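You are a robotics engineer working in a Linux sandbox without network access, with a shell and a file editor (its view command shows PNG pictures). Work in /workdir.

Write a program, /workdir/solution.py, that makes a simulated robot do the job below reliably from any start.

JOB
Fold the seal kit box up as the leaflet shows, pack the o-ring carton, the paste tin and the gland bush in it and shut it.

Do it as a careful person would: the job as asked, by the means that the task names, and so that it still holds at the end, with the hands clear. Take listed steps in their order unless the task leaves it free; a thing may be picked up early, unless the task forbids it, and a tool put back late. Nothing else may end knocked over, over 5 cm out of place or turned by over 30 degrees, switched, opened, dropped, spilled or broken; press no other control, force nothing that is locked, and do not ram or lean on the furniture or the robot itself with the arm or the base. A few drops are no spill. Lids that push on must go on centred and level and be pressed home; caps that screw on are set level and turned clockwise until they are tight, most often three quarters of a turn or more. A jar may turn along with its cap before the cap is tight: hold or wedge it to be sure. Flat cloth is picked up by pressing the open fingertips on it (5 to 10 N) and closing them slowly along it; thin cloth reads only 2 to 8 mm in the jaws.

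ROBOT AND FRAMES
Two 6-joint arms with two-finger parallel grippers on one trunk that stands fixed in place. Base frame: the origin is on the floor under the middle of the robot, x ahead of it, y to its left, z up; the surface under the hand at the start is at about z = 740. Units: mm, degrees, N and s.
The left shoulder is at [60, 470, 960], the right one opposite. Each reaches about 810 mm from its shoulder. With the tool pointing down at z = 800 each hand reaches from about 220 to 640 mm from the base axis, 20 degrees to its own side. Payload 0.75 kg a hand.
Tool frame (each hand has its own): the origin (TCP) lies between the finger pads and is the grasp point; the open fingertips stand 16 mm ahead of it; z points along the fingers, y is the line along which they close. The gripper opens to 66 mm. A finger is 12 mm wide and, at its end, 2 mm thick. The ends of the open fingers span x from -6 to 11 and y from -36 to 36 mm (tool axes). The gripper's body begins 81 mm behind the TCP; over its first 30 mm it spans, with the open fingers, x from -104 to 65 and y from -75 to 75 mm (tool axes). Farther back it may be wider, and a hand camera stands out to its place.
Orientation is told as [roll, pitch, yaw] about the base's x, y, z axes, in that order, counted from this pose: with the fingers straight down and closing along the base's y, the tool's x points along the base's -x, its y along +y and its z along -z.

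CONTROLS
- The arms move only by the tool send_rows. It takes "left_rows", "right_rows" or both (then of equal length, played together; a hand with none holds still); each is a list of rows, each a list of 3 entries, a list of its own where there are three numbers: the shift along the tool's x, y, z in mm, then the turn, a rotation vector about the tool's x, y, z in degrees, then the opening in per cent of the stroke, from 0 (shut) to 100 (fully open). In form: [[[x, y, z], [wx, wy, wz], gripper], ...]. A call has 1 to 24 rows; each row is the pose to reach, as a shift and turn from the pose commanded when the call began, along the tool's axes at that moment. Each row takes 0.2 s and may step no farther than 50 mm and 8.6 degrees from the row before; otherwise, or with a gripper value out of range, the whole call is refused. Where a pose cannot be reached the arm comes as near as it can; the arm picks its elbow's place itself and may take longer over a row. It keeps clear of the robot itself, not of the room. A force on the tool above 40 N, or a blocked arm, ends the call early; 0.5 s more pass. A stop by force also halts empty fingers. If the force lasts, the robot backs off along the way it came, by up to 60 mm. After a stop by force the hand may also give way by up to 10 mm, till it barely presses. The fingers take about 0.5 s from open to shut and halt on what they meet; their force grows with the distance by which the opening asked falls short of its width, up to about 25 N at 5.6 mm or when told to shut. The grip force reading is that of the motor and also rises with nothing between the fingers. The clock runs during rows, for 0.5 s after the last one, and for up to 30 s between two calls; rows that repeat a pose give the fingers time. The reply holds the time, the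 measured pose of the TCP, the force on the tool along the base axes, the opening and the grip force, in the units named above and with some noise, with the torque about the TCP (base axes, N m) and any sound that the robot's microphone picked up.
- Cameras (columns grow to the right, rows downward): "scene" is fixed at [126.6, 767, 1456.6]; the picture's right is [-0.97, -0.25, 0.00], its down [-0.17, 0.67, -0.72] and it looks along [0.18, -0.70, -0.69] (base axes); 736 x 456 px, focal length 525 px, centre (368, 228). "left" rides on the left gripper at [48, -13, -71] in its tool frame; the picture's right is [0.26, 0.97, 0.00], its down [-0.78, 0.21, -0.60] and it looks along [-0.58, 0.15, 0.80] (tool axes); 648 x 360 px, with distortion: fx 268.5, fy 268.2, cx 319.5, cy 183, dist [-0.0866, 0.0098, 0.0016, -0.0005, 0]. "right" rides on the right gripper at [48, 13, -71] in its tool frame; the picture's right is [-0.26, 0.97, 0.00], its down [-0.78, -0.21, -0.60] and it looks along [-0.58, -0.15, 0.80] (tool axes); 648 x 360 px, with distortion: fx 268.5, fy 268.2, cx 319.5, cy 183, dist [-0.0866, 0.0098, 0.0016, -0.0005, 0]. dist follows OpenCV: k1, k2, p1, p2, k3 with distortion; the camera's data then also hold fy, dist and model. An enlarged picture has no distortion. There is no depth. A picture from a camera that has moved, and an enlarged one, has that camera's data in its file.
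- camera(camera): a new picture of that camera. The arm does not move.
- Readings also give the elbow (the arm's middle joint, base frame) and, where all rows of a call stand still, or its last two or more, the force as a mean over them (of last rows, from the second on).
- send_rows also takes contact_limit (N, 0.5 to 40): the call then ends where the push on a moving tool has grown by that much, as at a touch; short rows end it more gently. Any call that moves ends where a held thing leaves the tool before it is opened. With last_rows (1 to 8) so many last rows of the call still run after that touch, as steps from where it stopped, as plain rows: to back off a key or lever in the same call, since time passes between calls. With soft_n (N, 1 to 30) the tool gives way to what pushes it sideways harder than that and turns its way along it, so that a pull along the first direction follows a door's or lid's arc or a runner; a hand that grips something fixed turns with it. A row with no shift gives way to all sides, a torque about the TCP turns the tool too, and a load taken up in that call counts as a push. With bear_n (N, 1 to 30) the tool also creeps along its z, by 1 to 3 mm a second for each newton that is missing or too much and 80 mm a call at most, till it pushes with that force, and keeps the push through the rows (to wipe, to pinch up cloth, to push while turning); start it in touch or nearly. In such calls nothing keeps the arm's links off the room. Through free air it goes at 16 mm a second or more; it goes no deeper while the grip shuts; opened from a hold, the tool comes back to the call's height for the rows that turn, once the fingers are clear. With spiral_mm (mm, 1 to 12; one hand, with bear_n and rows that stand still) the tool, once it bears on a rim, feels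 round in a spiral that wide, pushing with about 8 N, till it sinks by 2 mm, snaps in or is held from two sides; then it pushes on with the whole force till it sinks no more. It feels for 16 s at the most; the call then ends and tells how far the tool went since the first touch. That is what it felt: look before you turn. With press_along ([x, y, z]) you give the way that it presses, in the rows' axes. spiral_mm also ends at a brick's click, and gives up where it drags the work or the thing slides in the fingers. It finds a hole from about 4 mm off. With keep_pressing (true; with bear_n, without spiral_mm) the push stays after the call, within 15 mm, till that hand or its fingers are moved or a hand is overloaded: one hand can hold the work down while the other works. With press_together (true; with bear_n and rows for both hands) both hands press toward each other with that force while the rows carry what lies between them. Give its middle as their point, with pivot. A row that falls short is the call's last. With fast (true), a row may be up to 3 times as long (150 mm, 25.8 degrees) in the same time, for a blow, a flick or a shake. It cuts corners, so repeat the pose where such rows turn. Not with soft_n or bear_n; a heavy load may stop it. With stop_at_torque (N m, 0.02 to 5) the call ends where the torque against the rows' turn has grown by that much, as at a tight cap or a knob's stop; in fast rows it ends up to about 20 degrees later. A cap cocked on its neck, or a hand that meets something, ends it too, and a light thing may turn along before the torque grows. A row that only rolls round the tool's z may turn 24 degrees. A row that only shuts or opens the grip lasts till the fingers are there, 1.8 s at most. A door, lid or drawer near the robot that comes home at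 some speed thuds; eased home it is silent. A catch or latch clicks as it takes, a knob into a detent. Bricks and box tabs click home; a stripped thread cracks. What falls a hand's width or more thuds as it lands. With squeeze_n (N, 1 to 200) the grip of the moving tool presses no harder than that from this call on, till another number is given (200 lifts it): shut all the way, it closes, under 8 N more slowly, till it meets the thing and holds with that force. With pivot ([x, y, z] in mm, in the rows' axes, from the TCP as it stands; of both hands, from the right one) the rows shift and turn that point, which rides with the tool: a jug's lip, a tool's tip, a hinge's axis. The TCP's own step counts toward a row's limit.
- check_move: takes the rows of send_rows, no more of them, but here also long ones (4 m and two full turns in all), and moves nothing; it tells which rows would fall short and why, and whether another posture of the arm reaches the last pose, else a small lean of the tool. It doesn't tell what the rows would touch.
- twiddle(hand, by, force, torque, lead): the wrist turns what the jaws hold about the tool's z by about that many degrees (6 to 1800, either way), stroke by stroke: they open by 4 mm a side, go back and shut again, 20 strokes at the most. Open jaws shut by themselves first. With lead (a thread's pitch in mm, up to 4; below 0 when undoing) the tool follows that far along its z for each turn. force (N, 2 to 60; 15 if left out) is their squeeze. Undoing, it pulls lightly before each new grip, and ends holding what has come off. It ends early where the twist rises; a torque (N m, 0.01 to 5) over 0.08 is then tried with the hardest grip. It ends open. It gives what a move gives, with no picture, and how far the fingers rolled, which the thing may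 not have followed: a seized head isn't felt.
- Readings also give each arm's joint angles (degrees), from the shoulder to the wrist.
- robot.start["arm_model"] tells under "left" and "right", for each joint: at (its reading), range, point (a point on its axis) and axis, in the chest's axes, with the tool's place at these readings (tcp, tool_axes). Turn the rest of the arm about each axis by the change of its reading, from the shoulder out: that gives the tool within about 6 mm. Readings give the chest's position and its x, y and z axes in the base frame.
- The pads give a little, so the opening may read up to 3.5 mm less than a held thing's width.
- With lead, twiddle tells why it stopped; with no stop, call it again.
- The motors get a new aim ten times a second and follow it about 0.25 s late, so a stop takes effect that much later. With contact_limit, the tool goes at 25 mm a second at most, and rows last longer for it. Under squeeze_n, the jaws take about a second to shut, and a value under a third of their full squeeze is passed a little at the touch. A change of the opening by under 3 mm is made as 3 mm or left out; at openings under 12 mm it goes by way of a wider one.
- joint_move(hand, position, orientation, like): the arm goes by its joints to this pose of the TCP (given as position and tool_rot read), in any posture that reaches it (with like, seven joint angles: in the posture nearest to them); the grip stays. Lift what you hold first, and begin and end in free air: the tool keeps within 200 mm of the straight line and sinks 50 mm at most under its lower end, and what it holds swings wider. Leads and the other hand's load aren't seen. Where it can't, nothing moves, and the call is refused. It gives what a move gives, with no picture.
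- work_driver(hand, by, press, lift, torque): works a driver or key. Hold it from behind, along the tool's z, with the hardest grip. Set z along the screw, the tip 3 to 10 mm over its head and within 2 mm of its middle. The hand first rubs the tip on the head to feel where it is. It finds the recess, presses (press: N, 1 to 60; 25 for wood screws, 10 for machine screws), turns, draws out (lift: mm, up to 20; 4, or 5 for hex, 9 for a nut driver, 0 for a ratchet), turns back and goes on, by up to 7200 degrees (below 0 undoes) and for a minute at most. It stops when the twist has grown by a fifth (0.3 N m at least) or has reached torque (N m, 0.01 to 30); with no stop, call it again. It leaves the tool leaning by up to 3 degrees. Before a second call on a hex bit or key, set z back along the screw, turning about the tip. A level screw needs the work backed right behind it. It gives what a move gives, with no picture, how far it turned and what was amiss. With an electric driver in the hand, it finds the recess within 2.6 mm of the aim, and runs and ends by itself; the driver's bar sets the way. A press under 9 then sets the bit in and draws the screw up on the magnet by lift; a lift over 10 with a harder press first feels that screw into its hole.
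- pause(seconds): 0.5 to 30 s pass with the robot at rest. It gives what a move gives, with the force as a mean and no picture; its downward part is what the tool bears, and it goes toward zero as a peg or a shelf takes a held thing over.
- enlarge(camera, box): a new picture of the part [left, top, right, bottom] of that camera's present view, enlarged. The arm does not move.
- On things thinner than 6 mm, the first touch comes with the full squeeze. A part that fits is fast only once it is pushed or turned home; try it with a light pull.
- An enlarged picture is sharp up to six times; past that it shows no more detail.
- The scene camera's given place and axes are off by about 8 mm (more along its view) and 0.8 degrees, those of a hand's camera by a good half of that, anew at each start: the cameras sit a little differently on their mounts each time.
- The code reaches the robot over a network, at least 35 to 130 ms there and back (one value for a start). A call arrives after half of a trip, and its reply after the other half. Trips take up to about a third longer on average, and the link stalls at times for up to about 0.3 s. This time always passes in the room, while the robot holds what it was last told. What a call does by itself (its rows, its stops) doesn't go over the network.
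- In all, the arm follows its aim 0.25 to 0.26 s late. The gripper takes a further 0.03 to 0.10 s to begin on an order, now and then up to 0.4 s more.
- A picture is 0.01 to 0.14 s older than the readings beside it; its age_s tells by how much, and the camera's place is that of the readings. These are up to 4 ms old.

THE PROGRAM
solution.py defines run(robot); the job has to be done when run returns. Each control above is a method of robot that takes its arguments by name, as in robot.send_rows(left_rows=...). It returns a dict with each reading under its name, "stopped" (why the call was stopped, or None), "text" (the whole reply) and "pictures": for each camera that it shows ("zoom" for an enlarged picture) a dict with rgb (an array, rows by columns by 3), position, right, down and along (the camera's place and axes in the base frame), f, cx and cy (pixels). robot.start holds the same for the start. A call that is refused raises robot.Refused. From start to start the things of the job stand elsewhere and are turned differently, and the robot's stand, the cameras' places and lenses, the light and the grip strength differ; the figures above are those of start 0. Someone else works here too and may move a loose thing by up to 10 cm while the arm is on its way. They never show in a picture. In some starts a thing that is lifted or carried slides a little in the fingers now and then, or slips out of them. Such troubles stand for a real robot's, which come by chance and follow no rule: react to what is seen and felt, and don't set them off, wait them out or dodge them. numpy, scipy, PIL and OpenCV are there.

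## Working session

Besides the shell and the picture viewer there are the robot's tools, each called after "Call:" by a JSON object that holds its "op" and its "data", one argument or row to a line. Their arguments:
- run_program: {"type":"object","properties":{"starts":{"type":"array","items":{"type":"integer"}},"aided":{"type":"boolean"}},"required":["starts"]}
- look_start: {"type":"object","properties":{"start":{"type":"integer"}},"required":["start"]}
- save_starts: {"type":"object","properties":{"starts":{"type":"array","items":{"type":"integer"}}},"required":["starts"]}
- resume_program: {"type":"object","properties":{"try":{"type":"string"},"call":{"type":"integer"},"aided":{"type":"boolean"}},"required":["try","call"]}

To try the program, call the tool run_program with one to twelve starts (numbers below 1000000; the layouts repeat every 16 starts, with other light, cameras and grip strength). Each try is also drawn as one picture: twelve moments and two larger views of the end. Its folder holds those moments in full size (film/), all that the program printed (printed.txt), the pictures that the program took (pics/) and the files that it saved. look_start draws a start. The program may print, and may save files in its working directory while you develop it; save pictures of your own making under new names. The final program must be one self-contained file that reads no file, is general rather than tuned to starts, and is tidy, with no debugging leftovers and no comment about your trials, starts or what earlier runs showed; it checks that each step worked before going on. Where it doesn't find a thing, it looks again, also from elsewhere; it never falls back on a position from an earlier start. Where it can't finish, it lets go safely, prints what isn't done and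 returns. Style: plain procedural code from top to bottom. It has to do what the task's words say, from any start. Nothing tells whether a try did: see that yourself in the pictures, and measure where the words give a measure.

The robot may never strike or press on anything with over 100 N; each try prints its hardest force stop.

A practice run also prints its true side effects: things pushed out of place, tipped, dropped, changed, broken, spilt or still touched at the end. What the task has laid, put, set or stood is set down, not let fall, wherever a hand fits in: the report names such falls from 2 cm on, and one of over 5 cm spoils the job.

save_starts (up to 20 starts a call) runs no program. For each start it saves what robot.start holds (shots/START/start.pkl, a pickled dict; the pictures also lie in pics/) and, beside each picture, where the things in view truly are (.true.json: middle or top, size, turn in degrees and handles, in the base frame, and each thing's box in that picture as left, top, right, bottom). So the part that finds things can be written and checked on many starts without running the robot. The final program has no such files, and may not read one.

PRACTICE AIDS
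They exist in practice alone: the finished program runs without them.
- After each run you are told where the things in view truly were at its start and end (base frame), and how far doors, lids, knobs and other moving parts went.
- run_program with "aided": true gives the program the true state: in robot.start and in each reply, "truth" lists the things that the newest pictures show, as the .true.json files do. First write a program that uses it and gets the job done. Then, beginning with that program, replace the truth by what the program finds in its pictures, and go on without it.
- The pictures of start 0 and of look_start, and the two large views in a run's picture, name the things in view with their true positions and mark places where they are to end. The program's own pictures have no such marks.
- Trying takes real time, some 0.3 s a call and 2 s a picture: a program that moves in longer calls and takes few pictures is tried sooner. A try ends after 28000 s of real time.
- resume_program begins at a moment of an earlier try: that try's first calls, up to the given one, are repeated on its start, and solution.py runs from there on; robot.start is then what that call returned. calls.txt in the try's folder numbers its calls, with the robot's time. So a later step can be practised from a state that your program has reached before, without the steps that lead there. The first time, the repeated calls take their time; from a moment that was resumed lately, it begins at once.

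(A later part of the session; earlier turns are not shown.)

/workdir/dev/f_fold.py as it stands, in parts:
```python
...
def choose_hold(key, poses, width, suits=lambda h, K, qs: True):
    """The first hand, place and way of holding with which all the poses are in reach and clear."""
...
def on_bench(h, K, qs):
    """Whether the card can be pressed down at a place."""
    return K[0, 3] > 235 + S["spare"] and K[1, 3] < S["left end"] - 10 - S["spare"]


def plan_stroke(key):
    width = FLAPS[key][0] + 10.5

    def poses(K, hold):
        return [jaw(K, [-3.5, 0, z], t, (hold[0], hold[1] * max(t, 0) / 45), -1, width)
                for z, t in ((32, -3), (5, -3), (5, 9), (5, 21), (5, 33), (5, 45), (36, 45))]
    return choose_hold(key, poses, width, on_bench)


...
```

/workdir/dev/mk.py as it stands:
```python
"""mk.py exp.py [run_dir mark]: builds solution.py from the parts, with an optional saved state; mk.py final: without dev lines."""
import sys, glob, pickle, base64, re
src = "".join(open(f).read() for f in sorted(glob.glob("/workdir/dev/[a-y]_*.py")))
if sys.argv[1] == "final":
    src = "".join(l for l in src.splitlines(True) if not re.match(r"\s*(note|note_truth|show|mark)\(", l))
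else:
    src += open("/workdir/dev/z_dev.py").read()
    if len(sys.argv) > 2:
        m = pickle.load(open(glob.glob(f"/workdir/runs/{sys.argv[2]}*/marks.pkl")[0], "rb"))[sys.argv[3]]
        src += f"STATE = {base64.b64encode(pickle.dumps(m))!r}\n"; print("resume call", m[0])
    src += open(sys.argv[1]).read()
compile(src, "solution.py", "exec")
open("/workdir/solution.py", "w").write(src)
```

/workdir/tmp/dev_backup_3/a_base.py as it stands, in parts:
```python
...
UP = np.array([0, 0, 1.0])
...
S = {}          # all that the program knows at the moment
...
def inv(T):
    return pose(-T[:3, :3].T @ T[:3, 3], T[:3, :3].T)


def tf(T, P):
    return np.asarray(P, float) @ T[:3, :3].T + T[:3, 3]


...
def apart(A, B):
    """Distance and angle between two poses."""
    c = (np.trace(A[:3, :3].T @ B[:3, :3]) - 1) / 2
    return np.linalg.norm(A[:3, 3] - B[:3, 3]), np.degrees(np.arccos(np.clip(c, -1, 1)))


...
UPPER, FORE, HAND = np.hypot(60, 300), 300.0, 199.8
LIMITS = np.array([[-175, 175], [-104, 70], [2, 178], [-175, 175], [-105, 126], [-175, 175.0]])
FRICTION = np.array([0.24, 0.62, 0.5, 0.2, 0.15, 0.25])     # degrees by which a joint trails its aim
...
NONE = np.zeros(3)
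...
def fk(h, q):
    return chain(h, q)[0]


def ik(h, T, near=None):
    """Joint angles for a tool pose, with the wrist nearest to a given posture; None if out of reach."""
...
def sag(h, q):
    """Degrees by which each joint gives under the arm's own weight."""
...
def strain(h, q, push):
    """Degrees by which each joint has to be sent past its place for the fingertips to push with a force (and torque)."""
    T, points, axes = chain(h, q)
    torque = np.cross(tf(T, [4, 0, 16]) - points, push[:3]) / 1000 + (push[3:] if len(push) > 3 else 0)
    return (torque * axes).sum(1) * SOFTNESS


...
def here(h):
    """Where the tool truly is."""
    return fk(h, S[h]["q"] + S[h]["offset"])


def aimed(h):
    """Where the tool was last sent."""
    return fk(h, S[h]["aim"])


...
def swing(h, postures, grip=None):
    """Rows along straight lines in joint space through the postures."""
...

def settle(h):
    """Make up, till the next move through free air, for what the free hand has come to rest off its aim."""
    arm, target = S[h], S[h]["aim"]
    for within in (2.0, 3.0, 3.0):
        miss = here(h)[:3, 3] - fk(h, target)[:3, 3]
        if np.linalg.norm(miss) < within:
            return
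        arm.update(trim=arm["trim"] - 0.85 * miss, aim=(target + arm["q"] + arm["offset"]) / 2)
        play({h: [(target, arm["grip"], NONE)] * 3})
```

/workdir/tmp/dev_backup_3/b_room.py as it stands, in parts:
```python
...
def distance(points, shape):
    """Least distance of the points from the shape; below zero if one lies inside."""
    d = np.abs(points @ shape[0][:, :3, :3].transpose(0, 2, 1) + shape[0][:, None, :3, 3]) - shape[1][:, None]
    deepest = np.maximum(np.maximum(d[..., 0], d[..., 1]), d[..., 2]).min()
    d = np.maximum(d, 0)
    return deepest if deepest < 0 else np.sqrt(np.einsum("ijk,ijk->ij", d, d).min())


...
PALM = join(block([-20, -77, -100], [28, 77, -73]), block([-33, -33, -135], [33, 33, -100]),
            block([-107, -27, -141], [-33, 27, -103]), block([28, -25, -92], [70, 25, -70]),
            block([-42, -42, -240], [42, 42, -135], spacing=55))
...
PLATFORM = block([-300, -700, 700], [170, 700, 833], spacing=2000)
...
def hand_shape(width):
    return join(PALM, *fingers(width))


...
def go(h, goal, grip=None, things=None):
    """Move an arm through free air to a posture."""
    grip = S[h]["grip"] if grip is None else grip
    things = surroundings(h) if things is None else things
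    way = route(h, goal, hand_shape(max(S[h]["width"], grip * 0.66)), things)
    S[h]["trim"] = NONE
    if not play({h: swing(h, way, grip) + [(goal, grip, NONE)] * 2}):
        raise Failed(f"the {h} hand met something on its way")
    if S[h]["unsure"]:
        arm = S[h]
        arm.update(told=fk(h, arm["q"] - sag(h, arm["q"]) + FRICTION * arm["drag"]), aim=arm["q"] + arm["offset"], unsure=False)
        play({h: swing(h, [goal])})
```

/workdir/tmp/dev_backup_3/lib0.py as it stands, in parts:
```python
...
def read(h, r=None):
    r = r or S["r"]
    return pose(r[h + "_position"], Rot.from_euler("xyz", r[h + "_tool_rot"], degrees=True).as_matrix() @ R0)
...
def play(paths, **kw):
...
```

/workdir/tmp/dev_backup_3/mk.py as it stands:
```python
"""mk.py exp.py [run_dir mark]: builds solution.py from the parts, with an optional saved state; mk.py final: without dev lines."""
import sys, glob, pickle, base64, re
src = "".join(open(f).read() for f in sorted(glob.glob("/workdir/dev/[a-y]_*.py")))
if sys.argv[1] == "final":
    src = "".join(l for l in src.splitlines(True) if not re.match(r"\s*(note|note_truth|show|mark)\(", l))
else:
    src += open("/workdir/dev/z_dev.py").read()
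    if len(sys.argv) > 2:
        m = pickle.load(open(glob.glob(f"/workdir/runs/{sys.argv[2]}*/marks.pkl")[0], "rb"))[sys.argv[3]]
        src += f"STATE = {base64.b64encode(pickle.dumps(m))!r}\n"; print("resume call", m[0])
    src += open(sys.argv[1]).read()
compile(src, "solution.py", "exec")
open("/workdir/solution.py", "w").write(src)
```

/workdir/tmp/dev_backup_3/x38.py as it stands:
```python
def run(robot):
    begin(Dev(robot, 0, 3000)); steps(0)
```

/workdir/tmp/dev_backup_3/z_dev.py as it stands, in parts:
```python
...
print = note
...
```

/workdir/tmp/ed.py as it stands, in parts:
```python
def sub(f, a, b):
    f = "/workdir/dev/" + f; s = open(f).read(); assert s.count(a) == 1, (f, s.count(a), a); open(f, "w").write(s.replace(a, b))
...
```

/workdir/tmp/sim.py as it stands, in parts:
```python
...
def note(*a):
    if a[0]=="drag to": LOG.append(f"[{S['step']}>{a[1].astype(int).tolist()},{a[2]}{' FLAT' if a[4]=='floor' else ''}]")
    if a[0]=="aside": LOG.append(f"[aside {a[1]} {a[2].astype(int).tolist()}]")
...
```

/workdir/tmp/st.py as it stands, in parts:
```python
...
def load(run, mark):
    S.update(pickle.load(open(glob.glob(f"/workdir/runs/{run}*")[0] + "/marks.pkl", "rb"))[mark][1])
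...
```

Call:
{"op": "run_program", "data": {
  "starts": [0],
  "aided": true
}}

```text
start 0: the program ran to its end; ended at 22 s after 6 calls; force stops 0; side effects: none; picture: runs/068_start0/film.png
truly, at the start (base frame, mm): seal kit box middle [321.0, 128.0, 741.0], turned 21.0 degrees; o-ring carton middle [228.0, -128.0, 750.0], turned -150.0 degrees; seal kit box inside top [320.0, 130.0, 743.0], turned 21.0 degrees; paste tin middle [409.0, -207.0, 749.0], turned -119.0 degrees; gland bush middle [439.0, -111.0, 750.0], turned 134.0 degrees; jack ram middle [382.0, -307.0, 820.0], turned -90.0 degrees; seal kit box right side middle [426.0, 169.0, 741.0], turned to 0.0 degrees (shut 90.0, open 0.0); seal kit box right back ear middle [387.0, 268.0, 741.0], turned to 0.0 degrees (shut 90.0, open 0.0); seal kit box back wall middle [282.0, 228.0, 741.0], turned to -0.0 degrees (shut 90.0, open 0.0); oil tank middle [462.0, -317.0, 808.0], turned -90.0 degrees; seal kit box right front ear middle [464.0, 68.0, 741.0], turned to -0.0 degrees (shut 90.0, open 0.0); seal kit box front wall middle [360.0, 28.0, 741.0], turned to -0.0 degrees (shut 90.0, open 0.0); seal kit box wall top middle [370.0, 1.0, 741.0], turned to -0.0 degrees (shut 90.0, open 0.0); wiper ring middle [294.0, -309.0, 769.0], turned -90.0 degrees; seal kit box right lid wing middle [339.0, 363.0, 741.0], turned to 0.0 degrees (shut 90.0, open 0.0); seal kit box left side middle [216.0, 88.0, 741.0], turned to 0.0 degrees (shut 90.0, open 0.0)
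truly, at the end (base frame, mm): seal kit box middle [321.0, 128.0, 741.0], turned 21.0 degrees; o-ring carton middle [228.0, -128.0, 750.0], turned -150.0 degrees; seal kit box inside top [320.0, 130.0, 743.0], turned 21.0 degrees; paste tin middle [409.0, -207.0, 749.0], turned -119.0 degrees; gland bush middle [439.0, -111.0, 750.0], turned 134.0 degrees; jack ram middle [382.0, -307.0, 820.0], turned -90.0 degrees; seal kit box right side middle [426.0, 169.0, 741.0], turned to 0.0 degrees (shut 90.0, open 0.0); seal kit box right back ear middle [387.0, 268.0, 741.0], turned to 0.0 degrees (shut 90.0, open 0.0); seal kit box back wall middle [282.0, 228.0, 741.0], turned to -0.0 degrees (shut 90.0, open 0.0); oil tank middle [462.0, -317.0, 808.0], turned -90.0 degrees; seal kit box right front ear middle [464.0, 68.0, 741.0], turned to -0.0 degrees (shut 90.0, open 0.0); seal kit box front wall middle [360.0, 28.0, 741.0], turned to -0.0 degrees (shut 90.0, open 0.0); seal kit box wall top middle [370.0, 1.0, 741.0], turned to -0.0 degrees (shut 90.0, open 0.0); seal kit box right lid wing middle [339.0, 363.0, 741.0], turned to 0.0 degrees (shut 90.0, open 0.0); wiper ring middle [294.0, -309.0, 769.0], turned -90.0 degrees; seal kit box left side middle [216.0, 88.0, 741.0], turned to 0.0 degrees (shut 90.0, open 0.0)
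truly, parts that move: seal kit box right side turns from 90 (shut) to 0 (open) degrees: 0 at the start, 0 to 0 on the way, 0 at the end; seal kit box right back ear turns from 90 (shut) to 0 (open) degrees: 0 at the start, 0 to 0 on the way, 0 at the end; seal kit box back wall turns from 90 (shut) to 0 (open) degrees: -0 at the start, -0 to -0 on the way, -0 at the end; seal kit box right front ear turns from 90 (shut) to 0 (open) degrees: -0 at the start, -0 to -0 on the way, -0 at the end; seal kit box front wall turns from 90 (shut) to 0 (open) degrees: -0 at the start, -0 to -0 on the way, -0 at the end; seal kit box wall top turns from 90 (shut) to 0 (open) degrees: -0 at the start, -0 to -0 on the way, -0 at the end; seal kit box right lid wing turns from 90 (shut) to 0 (open) degrees: 0 at the start, 0 to 0 on the way, 0 at the end; seal kit box left side turns from 90 (shut) to 0 (open) degrees: 0 at the start, 0 to 0 on the way, 0 at the end
start stopped None pos [375.3, 182.7, 991.9] rot [0.8, 1.0, -0.3] j [42.3, 14.8, 0.0, 83.5, 0.1, 83.0, 42.0]
   TEXT [] ['stopped', 'text', 't', 'truth', 'pictures', 'arm_model']
toward platform stopped None pos [118.7, 279.9, 860.4] rot [0.8, 0.3, -0.2] j [72.7, -14.4, 0.0, 147.5, 0.2, 47.8, 72.4]
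   TEXT [] ['stopped', 'text', 't', 'truth', 'pictures']
back stopped None pos [374.2, 184.1, 992.0] rot [1.0, 1.0, -0.1] j [42.3, 14.5, 0.0, 83.9, 0.0, 83.1, 42.2]
   TEXT [] ['stopped', 'text', 't', 'truth', 'pictures']
roll stopped None pos [375.5, 183.1, 992.5] rot [-1.0, -0.7, -169.6] j [42.3, 14.7, 0.0, 83.5, -0.1, 83.0, -127.4]
   TEXT [] ['stopped', 'text', 't', 'truth', 'pictures']
roll back stopped None pos [375.1, 182.1, 992.3] rot [0.5, 0.9, -1.1] j [42.3, 14.7, 0.0, 83.5, 0.2, 82.8, 41.1]
   TEXT [] ['stopped', 'text', 't', 'truth', 'pictures']
roll- stopped None pos [375.5, 182.1, 992.2] rot [0.3, -1.0, 132.6] j [42.3, 14.7, 0.0, 83.6, 0.2, 82.7, 174.8]
   TEXT [] ['stopped', 'text', 't', 'truth', 'pictures']
roll back stopped None pos [375.4, 183.1, 992.2] rot [0.0, 1.2, -36.1] j [42.2, 14.7, 0.0, 83.5, 0.1, 83.0, 6.0]
   TEXT [] ['stopped', 'text', 't', 'truth', 'pictures']
```

```bash
cd /workdir; cat > tmp/q3.py <<'E'
import sys
exec(open('/workdir/tmp/st.py').read())
load(sys.argv[1],sys.argv[2])
L=pickle.load(open(glob.glob(f"/workdir/runs/{sys.argv[1]}*/log.pkl")[0],"rb"))
lo,hi=int(sys.argv[3]),int(sys.argv[4])
for r in L:
    if lo<=r["n"]<=hi:
        h=r["h"]; T=inv(S[h]["base"])@r["told"]; hand=hand_shape(60); P=tf(T,hand[2])
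        d=[distance(p[None],PLATFORM) for p in P]; i=int(np.argmin(d))
        print(r["n"],h[0],len(r["rows"]),"told",T[:3,3],"read",r["T"][:3,3],"platform",round(d[i],1),hand[2][i],P[i],"q",ik(h,r["told"]),"F",r["F"])
E
python3 tmp/q3.py 067_start98 look33 563 588 | cut -c1-220
```

```text
563 l 23 told [262.  310.  783.8] read [261.8 311.  783. ] platform 19.1 [ 28.  77. -73.] [178.9 282.3 849.9] q [ 42.    9.5 141.7 -10.1  27.9 138.2] F [0.1, -1.6, 2.5]
564 l 3 told [260.9 309.5 764.8] read [261.4 310.8 764.5] platform 8.3 [ 28.  77. -73.] [178.3 282.3 831.7] q [ 41.9  13.7 141.9 -10.5  23.8 138.7] F [1.0, -1.2, 2.9]
565 l 3 told [262.8 301.8 767.3] read [259.6 310.  764.5] platform 9.7 [ 28.  77. -73.] [179.7 275.4 833.9] q [ 42.9  13.7 140.8 -10.2  24.5 139. ] F [-2.3, 3.0, 1.3]
566 l 3 told [267.3 296.4 769.7] read [265.1 303.9 766.7] platform 13.8 [ 28.  77. -73.] [183.5 271.1 835.9] q [ 43.   13.6 139.9  -9.8  24.7 138.5] F [-3.5, 2.8, 0.7]
567 l 3 told [259.5 304.4 768. ] read [259.7 309.6 764.5] platform 6.3 [ 28.  77. -73.] [176.1 278.3 834.4] q [ 43.   13.  141.8 -10.5  24.  139.2] F [4.3, -2.8, -3.9]
568 l 4 told [248.3 313.9 751.1] read [258.9 310.  757.5] platform -1.8 [ 28.  77. -73.] [168.2 284.7 820.1] q [ 42.9  16.5 142.6 -10.2  22.9 139.6] F [1.7, 0.2, 1.5]
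569 l 7 told [259.2 309.7 753. ] read [263.5 307.1 758. ] platform 8.2 [ 28.  77. -73.] [178.2 281.4 821.4] q [ 41.9  16.7 141.  -10.2  23.2 138.5] F [-3.5, 2.4, 4.5]
570 l 5 told [271.3 300.3 793.1] read [273.5 299.6 794.8] platform 30.3 [ 28.  77. -73.] [186.8 274.4 858.2] q [ 42.1   8.5 140.   -9.3  28.9 137.3] F [-1.2, 0.4, -4.4]
571 l 3 told [263.4 305.8 789.4] read [272.1 302.9 793.2] platform 23.3 [ 28.  77. -73.] [179.  279.8 854.5] q [ 42.5   8.3 141.7 -10.1  27.9 138.2] F [4.2, -3.3, -3.9]
572 l 3 told [265.5 306.  766.8] read [269.7 302.5 772.8] platform 13.6 [ 28.  77. -73.] [183.5 279.2 834.6] q [ 41.3  13.9 140.6  -8.6  24.9 136.4] F [-3.9, 1.5, 2.3]
573 l 3 told [253.  312.6 759.6] read [263.2 308.2 765.7] platform 1.8 [ 28.  77. -73.] [171.8 285.1 828.2] q [ 42.   14.4 142.9  -9.   23.  137.5] F [1.6, -0.7, 1.0]
574 l 4 told [243.4 320.8 745. ] read [260.9 309.5 757. ] platform -5.3 [ 28.  77. -73.] [164.7 291.3 815.5] q [ 41.9  17.5 143.6  -9.1  21.5 137.9] F [1.8, -0.2, 6.8]
575 l 7 told [253.9 316.1 746.9] read [263.3 308.2 758.2] platform 4.2 [ 28.  77. -73.] [174.2 287.7 816.7] q [ 41.1  17.6 142.1  -9.   21.8 136.7] F [-4.8, 2.4, 2.3]
576 l 5 told [266.  306.9 786.9] read [271.5 302.3 793.5] platform 24.1 [ 28.  77. -73.] [182.7 280.9 853.4] q [ 41.3   9.1 141.3  -8.2  27.8 135.7] F [-0.6, -0.2, -3.9]
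577 l 24 told [ 329.1  225.4 1017.3] read [ 326.7  228.2 1024.5] platform 210.1 [ 10. -35.  16.] [ 297.5  208.4 1000. ] q [44.7  7.  89.9 -4.5 91.9  3.6] F [-1.6, 0.0, -4.2]
579 l 7 told [238.  303.8 964.1] read [241.  303.2 972.8] platform 117.9 [ 10. -35.  16.] [212.8 281.6 942.9] q [ 48.4 -32.4 140.9  -8.3  51.8   9.2] F [3.3, -2.4, 2.3]
581 l 23 told [276.5 304.4 786.5] read [283.5 298.5 797.7] platform 28.6 [ 28.  77. -73.] [191.4 281.5 851.9] q [ 40.8  10.3 139.4  -9.7  28.3 133.8] F [-3.6, 1.0, 1.9]
582 l 3 told [274.3 306.  767.4] read [282.  299.8 779.1] platform 22.6 [ 28.  77. -73.] [192.3 283.  836.6] q [ 39.7  14.7 138.6  -6.7  26.6 130. ] F [-3.3, 2.4, 2.6]
583 l 3 told [257.9 314.  755. ] read [272.7 304.8 767. ] platform 6.9 [ 28.  77. -73.] [176.9 290.4 825.1] q [ 40.5  16.  141.7  -7.3  23.3 131.6] F [1.1, -0.2, 3.2]
584 l 3 told [261.3 311.6 756.3] read [273.2 303.8 766.9] platform 9.3 [ 28.  77. -73.] [179.3 289.1 825.7] q [ 40.5  15.8 141.4  -7.5  22.8 131.4] F [2.5, -2.8, -1.0]
585 l 3 told [259.  315.  755.7] read [271.3 306.4 765.6] platform 7.2 [ 28.  77. -73.] [177.2 292.2 825.1] q [ 40.2  15.5 142.3  -7.7  22.2 131.6] F [2.8, -3.2, -1.0]
586 l 4 told [243.5 327.3 738.7] read [265.7 309.8 756.9] platform -5.0 [ 28.  77. -73.] [165.  301.4 810.9] q [ 40.2  18.9 143.8  -7.7  20.6 132.2] F [2.5, -4.6, 17.1]
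587 l 7 told [253.5 321.8 740.5] read [267.1 310.1 756.9] platform 3.9 [ 28.  77. -73.] [173.9 297.2 812. ] q [ 39.7  19.  142.2  -7.7  21.  131.3] F [-9.1, 5.0, 22.5]
588 l 14 told [279.1 326.4 752.3] read [285.2 319.9 767.9] platform 71.9 [10. 35. 16.] [241.9 319.3 764.4] q [ 25.   39.7 109.1  11.2  74.5 103.5] F [-8.5, 5.3, 12.6]
```

```bash
cd /workdir; cp -r dev tmp/dev_backup_4; cat > tmp/e1.py <<'E'
exec(open("/workdir/tmp/ed.py").read())
sub("a_base", "LIMITS = np.array([[-175, 175], [-104, 70], [2, 178], [-175, 175], [-105, 126], [-175, 175.0]])", "LIMITS = np.array([[-175, 175], [-104, 70], [2, 178], [-169, 169], [-105, 126], [-169, 169.0]])")
sub("a_base", '''def settle(h):
    """Make up, till the next move through free air, for what the free hand has come to rest off its aim."""
    arm, target = S[h], S[h]["aim"]
''', '''def catch_up(h):
    """After a stop, or a row that the robot has cut short, work out anew what the free arm was told, and bring it to its aim."""
    arm, target = S[h], S[h]["aim"]
    far, turn = apart(here(h), aimed(h))
    if arm["unsure"] or far > 9 or turn > 3.5:
        note("catch up", h, arm["unsure"], round(far, 1), round(turn, 1))
        arm.update(told=fk(h, arm["q"] - sag(h, arm["q"]) + FRICTION * arm["drag"]), aim=arm["q"] + arm["offset"], trim=NONE, unsure=False)
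        play({h: swing(h, [target]) + [(target, arm["grip"], NONE)] * 2})


def settle(h):
    """Make up, till the next move through free air, for what the free hand has come to rest off its aim."""
    catch_up(h)
    arm, target = S[h], S[h]["aim"]
''')
sub("b_room", '''    if S[h]["unsure"]:
        arm = S[h]
        arm.update(told=fk(h, arm["q"] - sag(h, arm["q"]) + FRICTION * arm["drag"]), aim=arm["q"] + arm["offset"], unsure=False)
        play({h: swing(h, [goal])})
''', '''    catch_up(h)
''')
sub("f_fold", '''    return choose_hold(key, poses, width, on_bench)
''', '''
    def can_press(h, K, qs):
        sent = fk(h, qs[1] + strain(h, qs[1], -18 * UP) - S[h]["offset"])
        return on_bench(h, K, qs) and distance(tf(sent, PALM[2]), PLATFORM) > 6 + S["spare"]
    return choose_hold(key, poses, width, can_press)
''')
E
cat tmp/ed.py; python3 tmp/e1.py; cat tmp/sim.py | head -80
```

```text
def sub(f, a, b):
    f = "/workdir/dev/" + f; s = open(f).read(); assert s.count(a) == 1, (f, s.count(a), a); open(f, "w").write(s.replace(a, b))
def between(f, a, b, new):
    """Replace from the line starting with a up to (not including) b."""
    f = "/workdir/dev/" + f; s = open(f).read(); assert s.count(a) == 1, (f, s.count(a), a)
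    i = s.index(a); j = s.index(b, i + 1) if b else len(s); open(f, "w").write(s[:i] + new + s[j:])
"""Planning only: runs the job on a layout with ideal arms and an ideal box."""
exec(open('/workdir/tmp/st.py').read())
import json, time
LEAF=json.load(open("/workdir/tmp/leaf.json"))
def nothing(*a,**k): pass
mark=show=snap=nothing; tr=lambda:""; _p=print; print=nothing; LOG=[]
def note(*a):
    if a[0]=="drag to": LOG.append(f"[{S['step']}>{a[1].astype(int).tolist()},{a[2]}{' FLAT' if a[4]=='floor' else ''}]")
    if a[0]=="aside": LOG.append(f"[aside {a[1]} {a[2].astype(int).tolist()}]")
def follow(targets,resume,**k):
    for h in targets:
        S[h]["q"]=S[h]["aim"]; S[h]["width"]=max(S.get("thick",2),S[h]["grip"]*.66)
        if joint_room(h,S[h]["q"])<-4: LOG.append(f"!JOINT{h[0]}:{S['step']}")
    return True
take_readings=nothing
class R:
    def pause(s,seconds): pass
def view_box(h,ways,key,whole=False,_v=view_box):
    v=_v(h,ways,key,whole)
    if not v: LOG.append(f"!NOVIEW{h[0]}{len(ways)}:{key}")
    return v
def with_slopes(v): return v
def note_truth(key): pass
def track(views,key,box,a):
    a=dict(a)
    if key=="inner" and a["front"]<10: a.update(inner=19,top=1)
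    elif key in FLAPS and a[key]<16: a[key]=22
    return 1,0.8,box,a
def find_item(name): return True
take_picture=nothing
def seek(name,*a,**k): S["thick"]=ITEMS[name][1]*(S["angles"]["lid"]<50); return S["items"][name],float(S["angles"]["lid"]<50)
_seat=seat
def seat(*a):
    S["fake"]=S.get("fake",0)+1; S["clicks"]+=2; S["thick"]=8.5; _seat(*a)
    if S["fake"]==1: S["angles"].update(front=52,top=41,inner=48)
_lg=let_go
def let_go(*a): S["thick"]=2; _lg(*a)
for f in ("edge_stroke","overfold","fold_ear","raise_front","roll_front","roll_again","press_ridge","rock","pack","shut_lid"):
    def wrap(g,f=f):
        def w(*a): S["thick"]=8.5 if f=="rock" else 2; S["step"]=f[:6]+(":"+"".join(x[0] for x in a[0].split()) if a and isinstance(a[0],str) else ""); return g(*a)
        return w
    globals()[f]=wrap(globals()[f])
def setup(st):
    S.clear(); r=R(); r.start=pickle.load(open(f'/workdir/shots/{st}/start.pkl','rb')); S["robot"]=r
    S.update(robot=r,angles=dict.fromkeys(PANELS,0.0),spare=0,step="",picks={},clicks=0,clearness=.75)
    for h in HANDS: S[h]=dict(offset=np.zeros(6),base=np.eye(4),q=PARKED[h],width=66,grip=100,force=NONE,seat=inv(read_pose(h,r.start))@given_pose(r.start["pictures"][h])); rebase(h)
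    th={t["name"]:t for c in ("scene","left","right") for t in json.load(open(f"/workdir/shots/{st}/pics/000_{c}.true.json"))["things"]}
    P=lambda t:pose([*t["centre"][:2],740],rz(t["yaw"]))
    S["box"]=P(th["seal kit box"]); S["items"]={k:P(th[k]) for k in ITEMS}
    S["fixtures"]=fixture_shapes(pose([*LEAF[str(st)][:2],740],rz(LEAF[str(st)][2])),pose(np.array(th["jack ram"]["centre"])*[1,1,0]+[80,-10,769])); S["left end"]=box_shape()[0][2][:,1].max()
if __name__=="__main__":
  for st in map(int,sys.argv[1:]):
    setup(st); LOG.clear(); t=time.time()
    try:
        for _,step in STEPS[2:]: step()
        res="ok"
    except Failed as e:
        res=f"FAIL {S['step']} {e} at {footing()[:2,3]} {yaw_of(footing()):.0f}"; pickle.dump({k:v for k,v in S.items() if k!="robot"},open(f"/workdir/tmp/fail{st}.pkl","wb"))
    _p(st,res,f"{time.time()-t:.0f}s"," ".join(LOG),flush=True)Traceback (most recent call last):
  File "/workdir/tmp/e1.py", line 2, in <module>
    sub("a_base", "LIMITS = np.array([[-175, 175], [-104, 70], [2, 178], [-175, 175], [-105, 126], [-175, 175.0]])", "LIMITS = np.array([[-175, 175], [-104, 70], [2, 178], [-169, 169], [-105, 126], [-169, 169.0]])")
    ~~~^^^^^^^^^^^^^^^^^^^^^^^^^^^^^^^^^^^^^^^^^^^^^^^^^^^^^^^^^^^^^^^^^^^^^^^^^^^^^^^^^^^^^^^^^^^^^^^^^^^^^^^^^^^^^^^^^^^^^^^^^^^^^^^^^^^^^^^^^^^^^^^^^^^^^^^^^^^^^^^^^^^^^^^^^^^^^^^^^^^^^^^^^^^^^^^^^^^^^^^^^^^^^^^^
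  File "<string>", line 2, in sub
FileNotFoundError: [Errno 2] No such file or directory: '/workdir/dev/a_base'
```

```bash
cd /workdir; sed -i 's|f = "/workdir/dev/" + f;|f = "/workdir/dev/" + f + ("" if f.endswith(".py") else ".py");|' tmp/ed.py; python3 tmp/e1.py && (timeout 560 python3 tmp/sim.py 0 1 2 3 4 5 6 7 > tmp/s1.txt 2>&1 & timeout 560 python3 tmp/sim.py 8 9 10 11 12 13 14 15 > tmp/s2.txt 2>&1; wait); cat tmp/s1.txt tmp/s2.txt | cut -c1-420
```

```text
0 ok 12s [edge_s:n>[395, 200],3] [fold_e:fbe>[370, 210],5] [roll_f>[360, 60],20] [rock>[390, 70],3]
1 ok 21s [edge_s:n>[395, 220],3] [fold_e:fbe>[370, 210],5] [roll_f>[345, 100],26] [rock>[390, 110],3] [pack:oc>[350, 75],20]
2 ok 10s [edge_s:n>[395, 200],3] [fold_e:fbe>[370, 210],5] [roll_f>[330, 80],14] [rock>[390, 70],3]
3 ok 14s [edge_s:n>[395, 200],3] [fold_e:fbe>[370, 210],5] [roll_f>[360, 60],20] [rock>[390, 70],3]
4 ok 15s [edge_s:n>[380, 200],3] [edge_s:n>[380, 240],9] [fold_e:fbe>[370, 210],5] [roll_f>[360, 60],20] [rock>[375, 70],3] [edge_s:fw>[374, 70],9] [edge_s:nw>[390, 70],3]
5 ok 12s [edge_s:n>[395, 200],3] [fold_e:fbe>[370, 210],5] [roll_f>[360, 60],20] [rock>[390, 70],3] [pack:oc>[350, 55],8]
6 ok 17s [edge_s:n>[380, 200],3] [edge_s:n>[395, 200],-3] [fold_e:fbe>[370, 210],5] [fold_e:nfe>[355, 210],-1] [roll_f>[360, 60],20] [rock>[375, 70],3] [edge_s:nw>[390, 70],3]
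7 ok 34s [edge_s:n>[395, 240],3] [fold_e:fbe>[370, 230],5] [raise_>[370, 230],-1] [roll_f>[315, 140],14] [rock>[390, 110],-9] [aside o-ring carton [260, -210]] [pack:oc>[335, 55],8]
8 ok 15s [edge_s:n>[380, 200],9] [roll_f>[360, 60],20] [rock>[375, 70],3] [edge_s:fw>[360, 70],3] [edge_s:fw>[344, 70],3] [edge_s:nw>[359, 70],-3] [edge_s:nw>[374, 70],-3]
9 ok 31s [edge_s:f>[385, 210],11] [fold_e:fbe>[370, 210],5] [roll_f>[390, 80],20] [rock>[420, 70],3] [pack:oc>[410, 35],14]
10 ok 15s [edge_s:n>[395, 200],3] [fold_e:fbe>[370, 210],5] [roll_f>[360, 60],20] [rock>[390, 70],3]
11 ok 9s [edge_s:n>[395, 200],3] [fold_e:fbe>[370, 210],5] [roll_f>[345, 80],14] [rock>[390, 70],3]
12 ok 10s [edge_s:n>[395, 200],3] [fold_e:fbe>[370, 210],5] [roll_f>[360, 60],20] [rock>[390, 70],3]
13 ok 11s [edge_s:n>[395, 200],3] [fold_e:fbe>[370, 210],5] [roll_f>[360, 60],20] [rock>[390, 70],3]
14 ok 14s [edge_s:n>[380, 220],3] [edge_s:n>[395, 219],-3] [fold_e:fbe>[370, 210],5] [roll_f>[345, 100],26] [rock>[375, 90],3] [edge_s:nw>[390, 90],3] [pack:oc>[350, 75],8]
15 ok 11s [edge_s:n>[395, 200],3] [fold_e:fbe>[370, 210],5] [roll_f>[360, 80],26] [rock>[405, 70],3] [pack:oc>[380, 75],14]
```

```bash
cd /workdir; python3 dev/mk.py dev/x38.py && (timeout 300 python3 dev/fake.py 12 > tmp/f1.txt 2>&1 & timeout 300 python3 dev/fake.py 8 > tmp/f2.txt 2>&1; wait); tail -2 tmp/f1.txt tmp/f2.txt 2>/dev/null | cut -c1-200 || true; tail -n 2 tmp/f1.txt | cut -c1-200; tail -n 2 tmp/f2.txt | cut -c1-200
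```

```text
DONE
calls 574
DONE
calls 606
```

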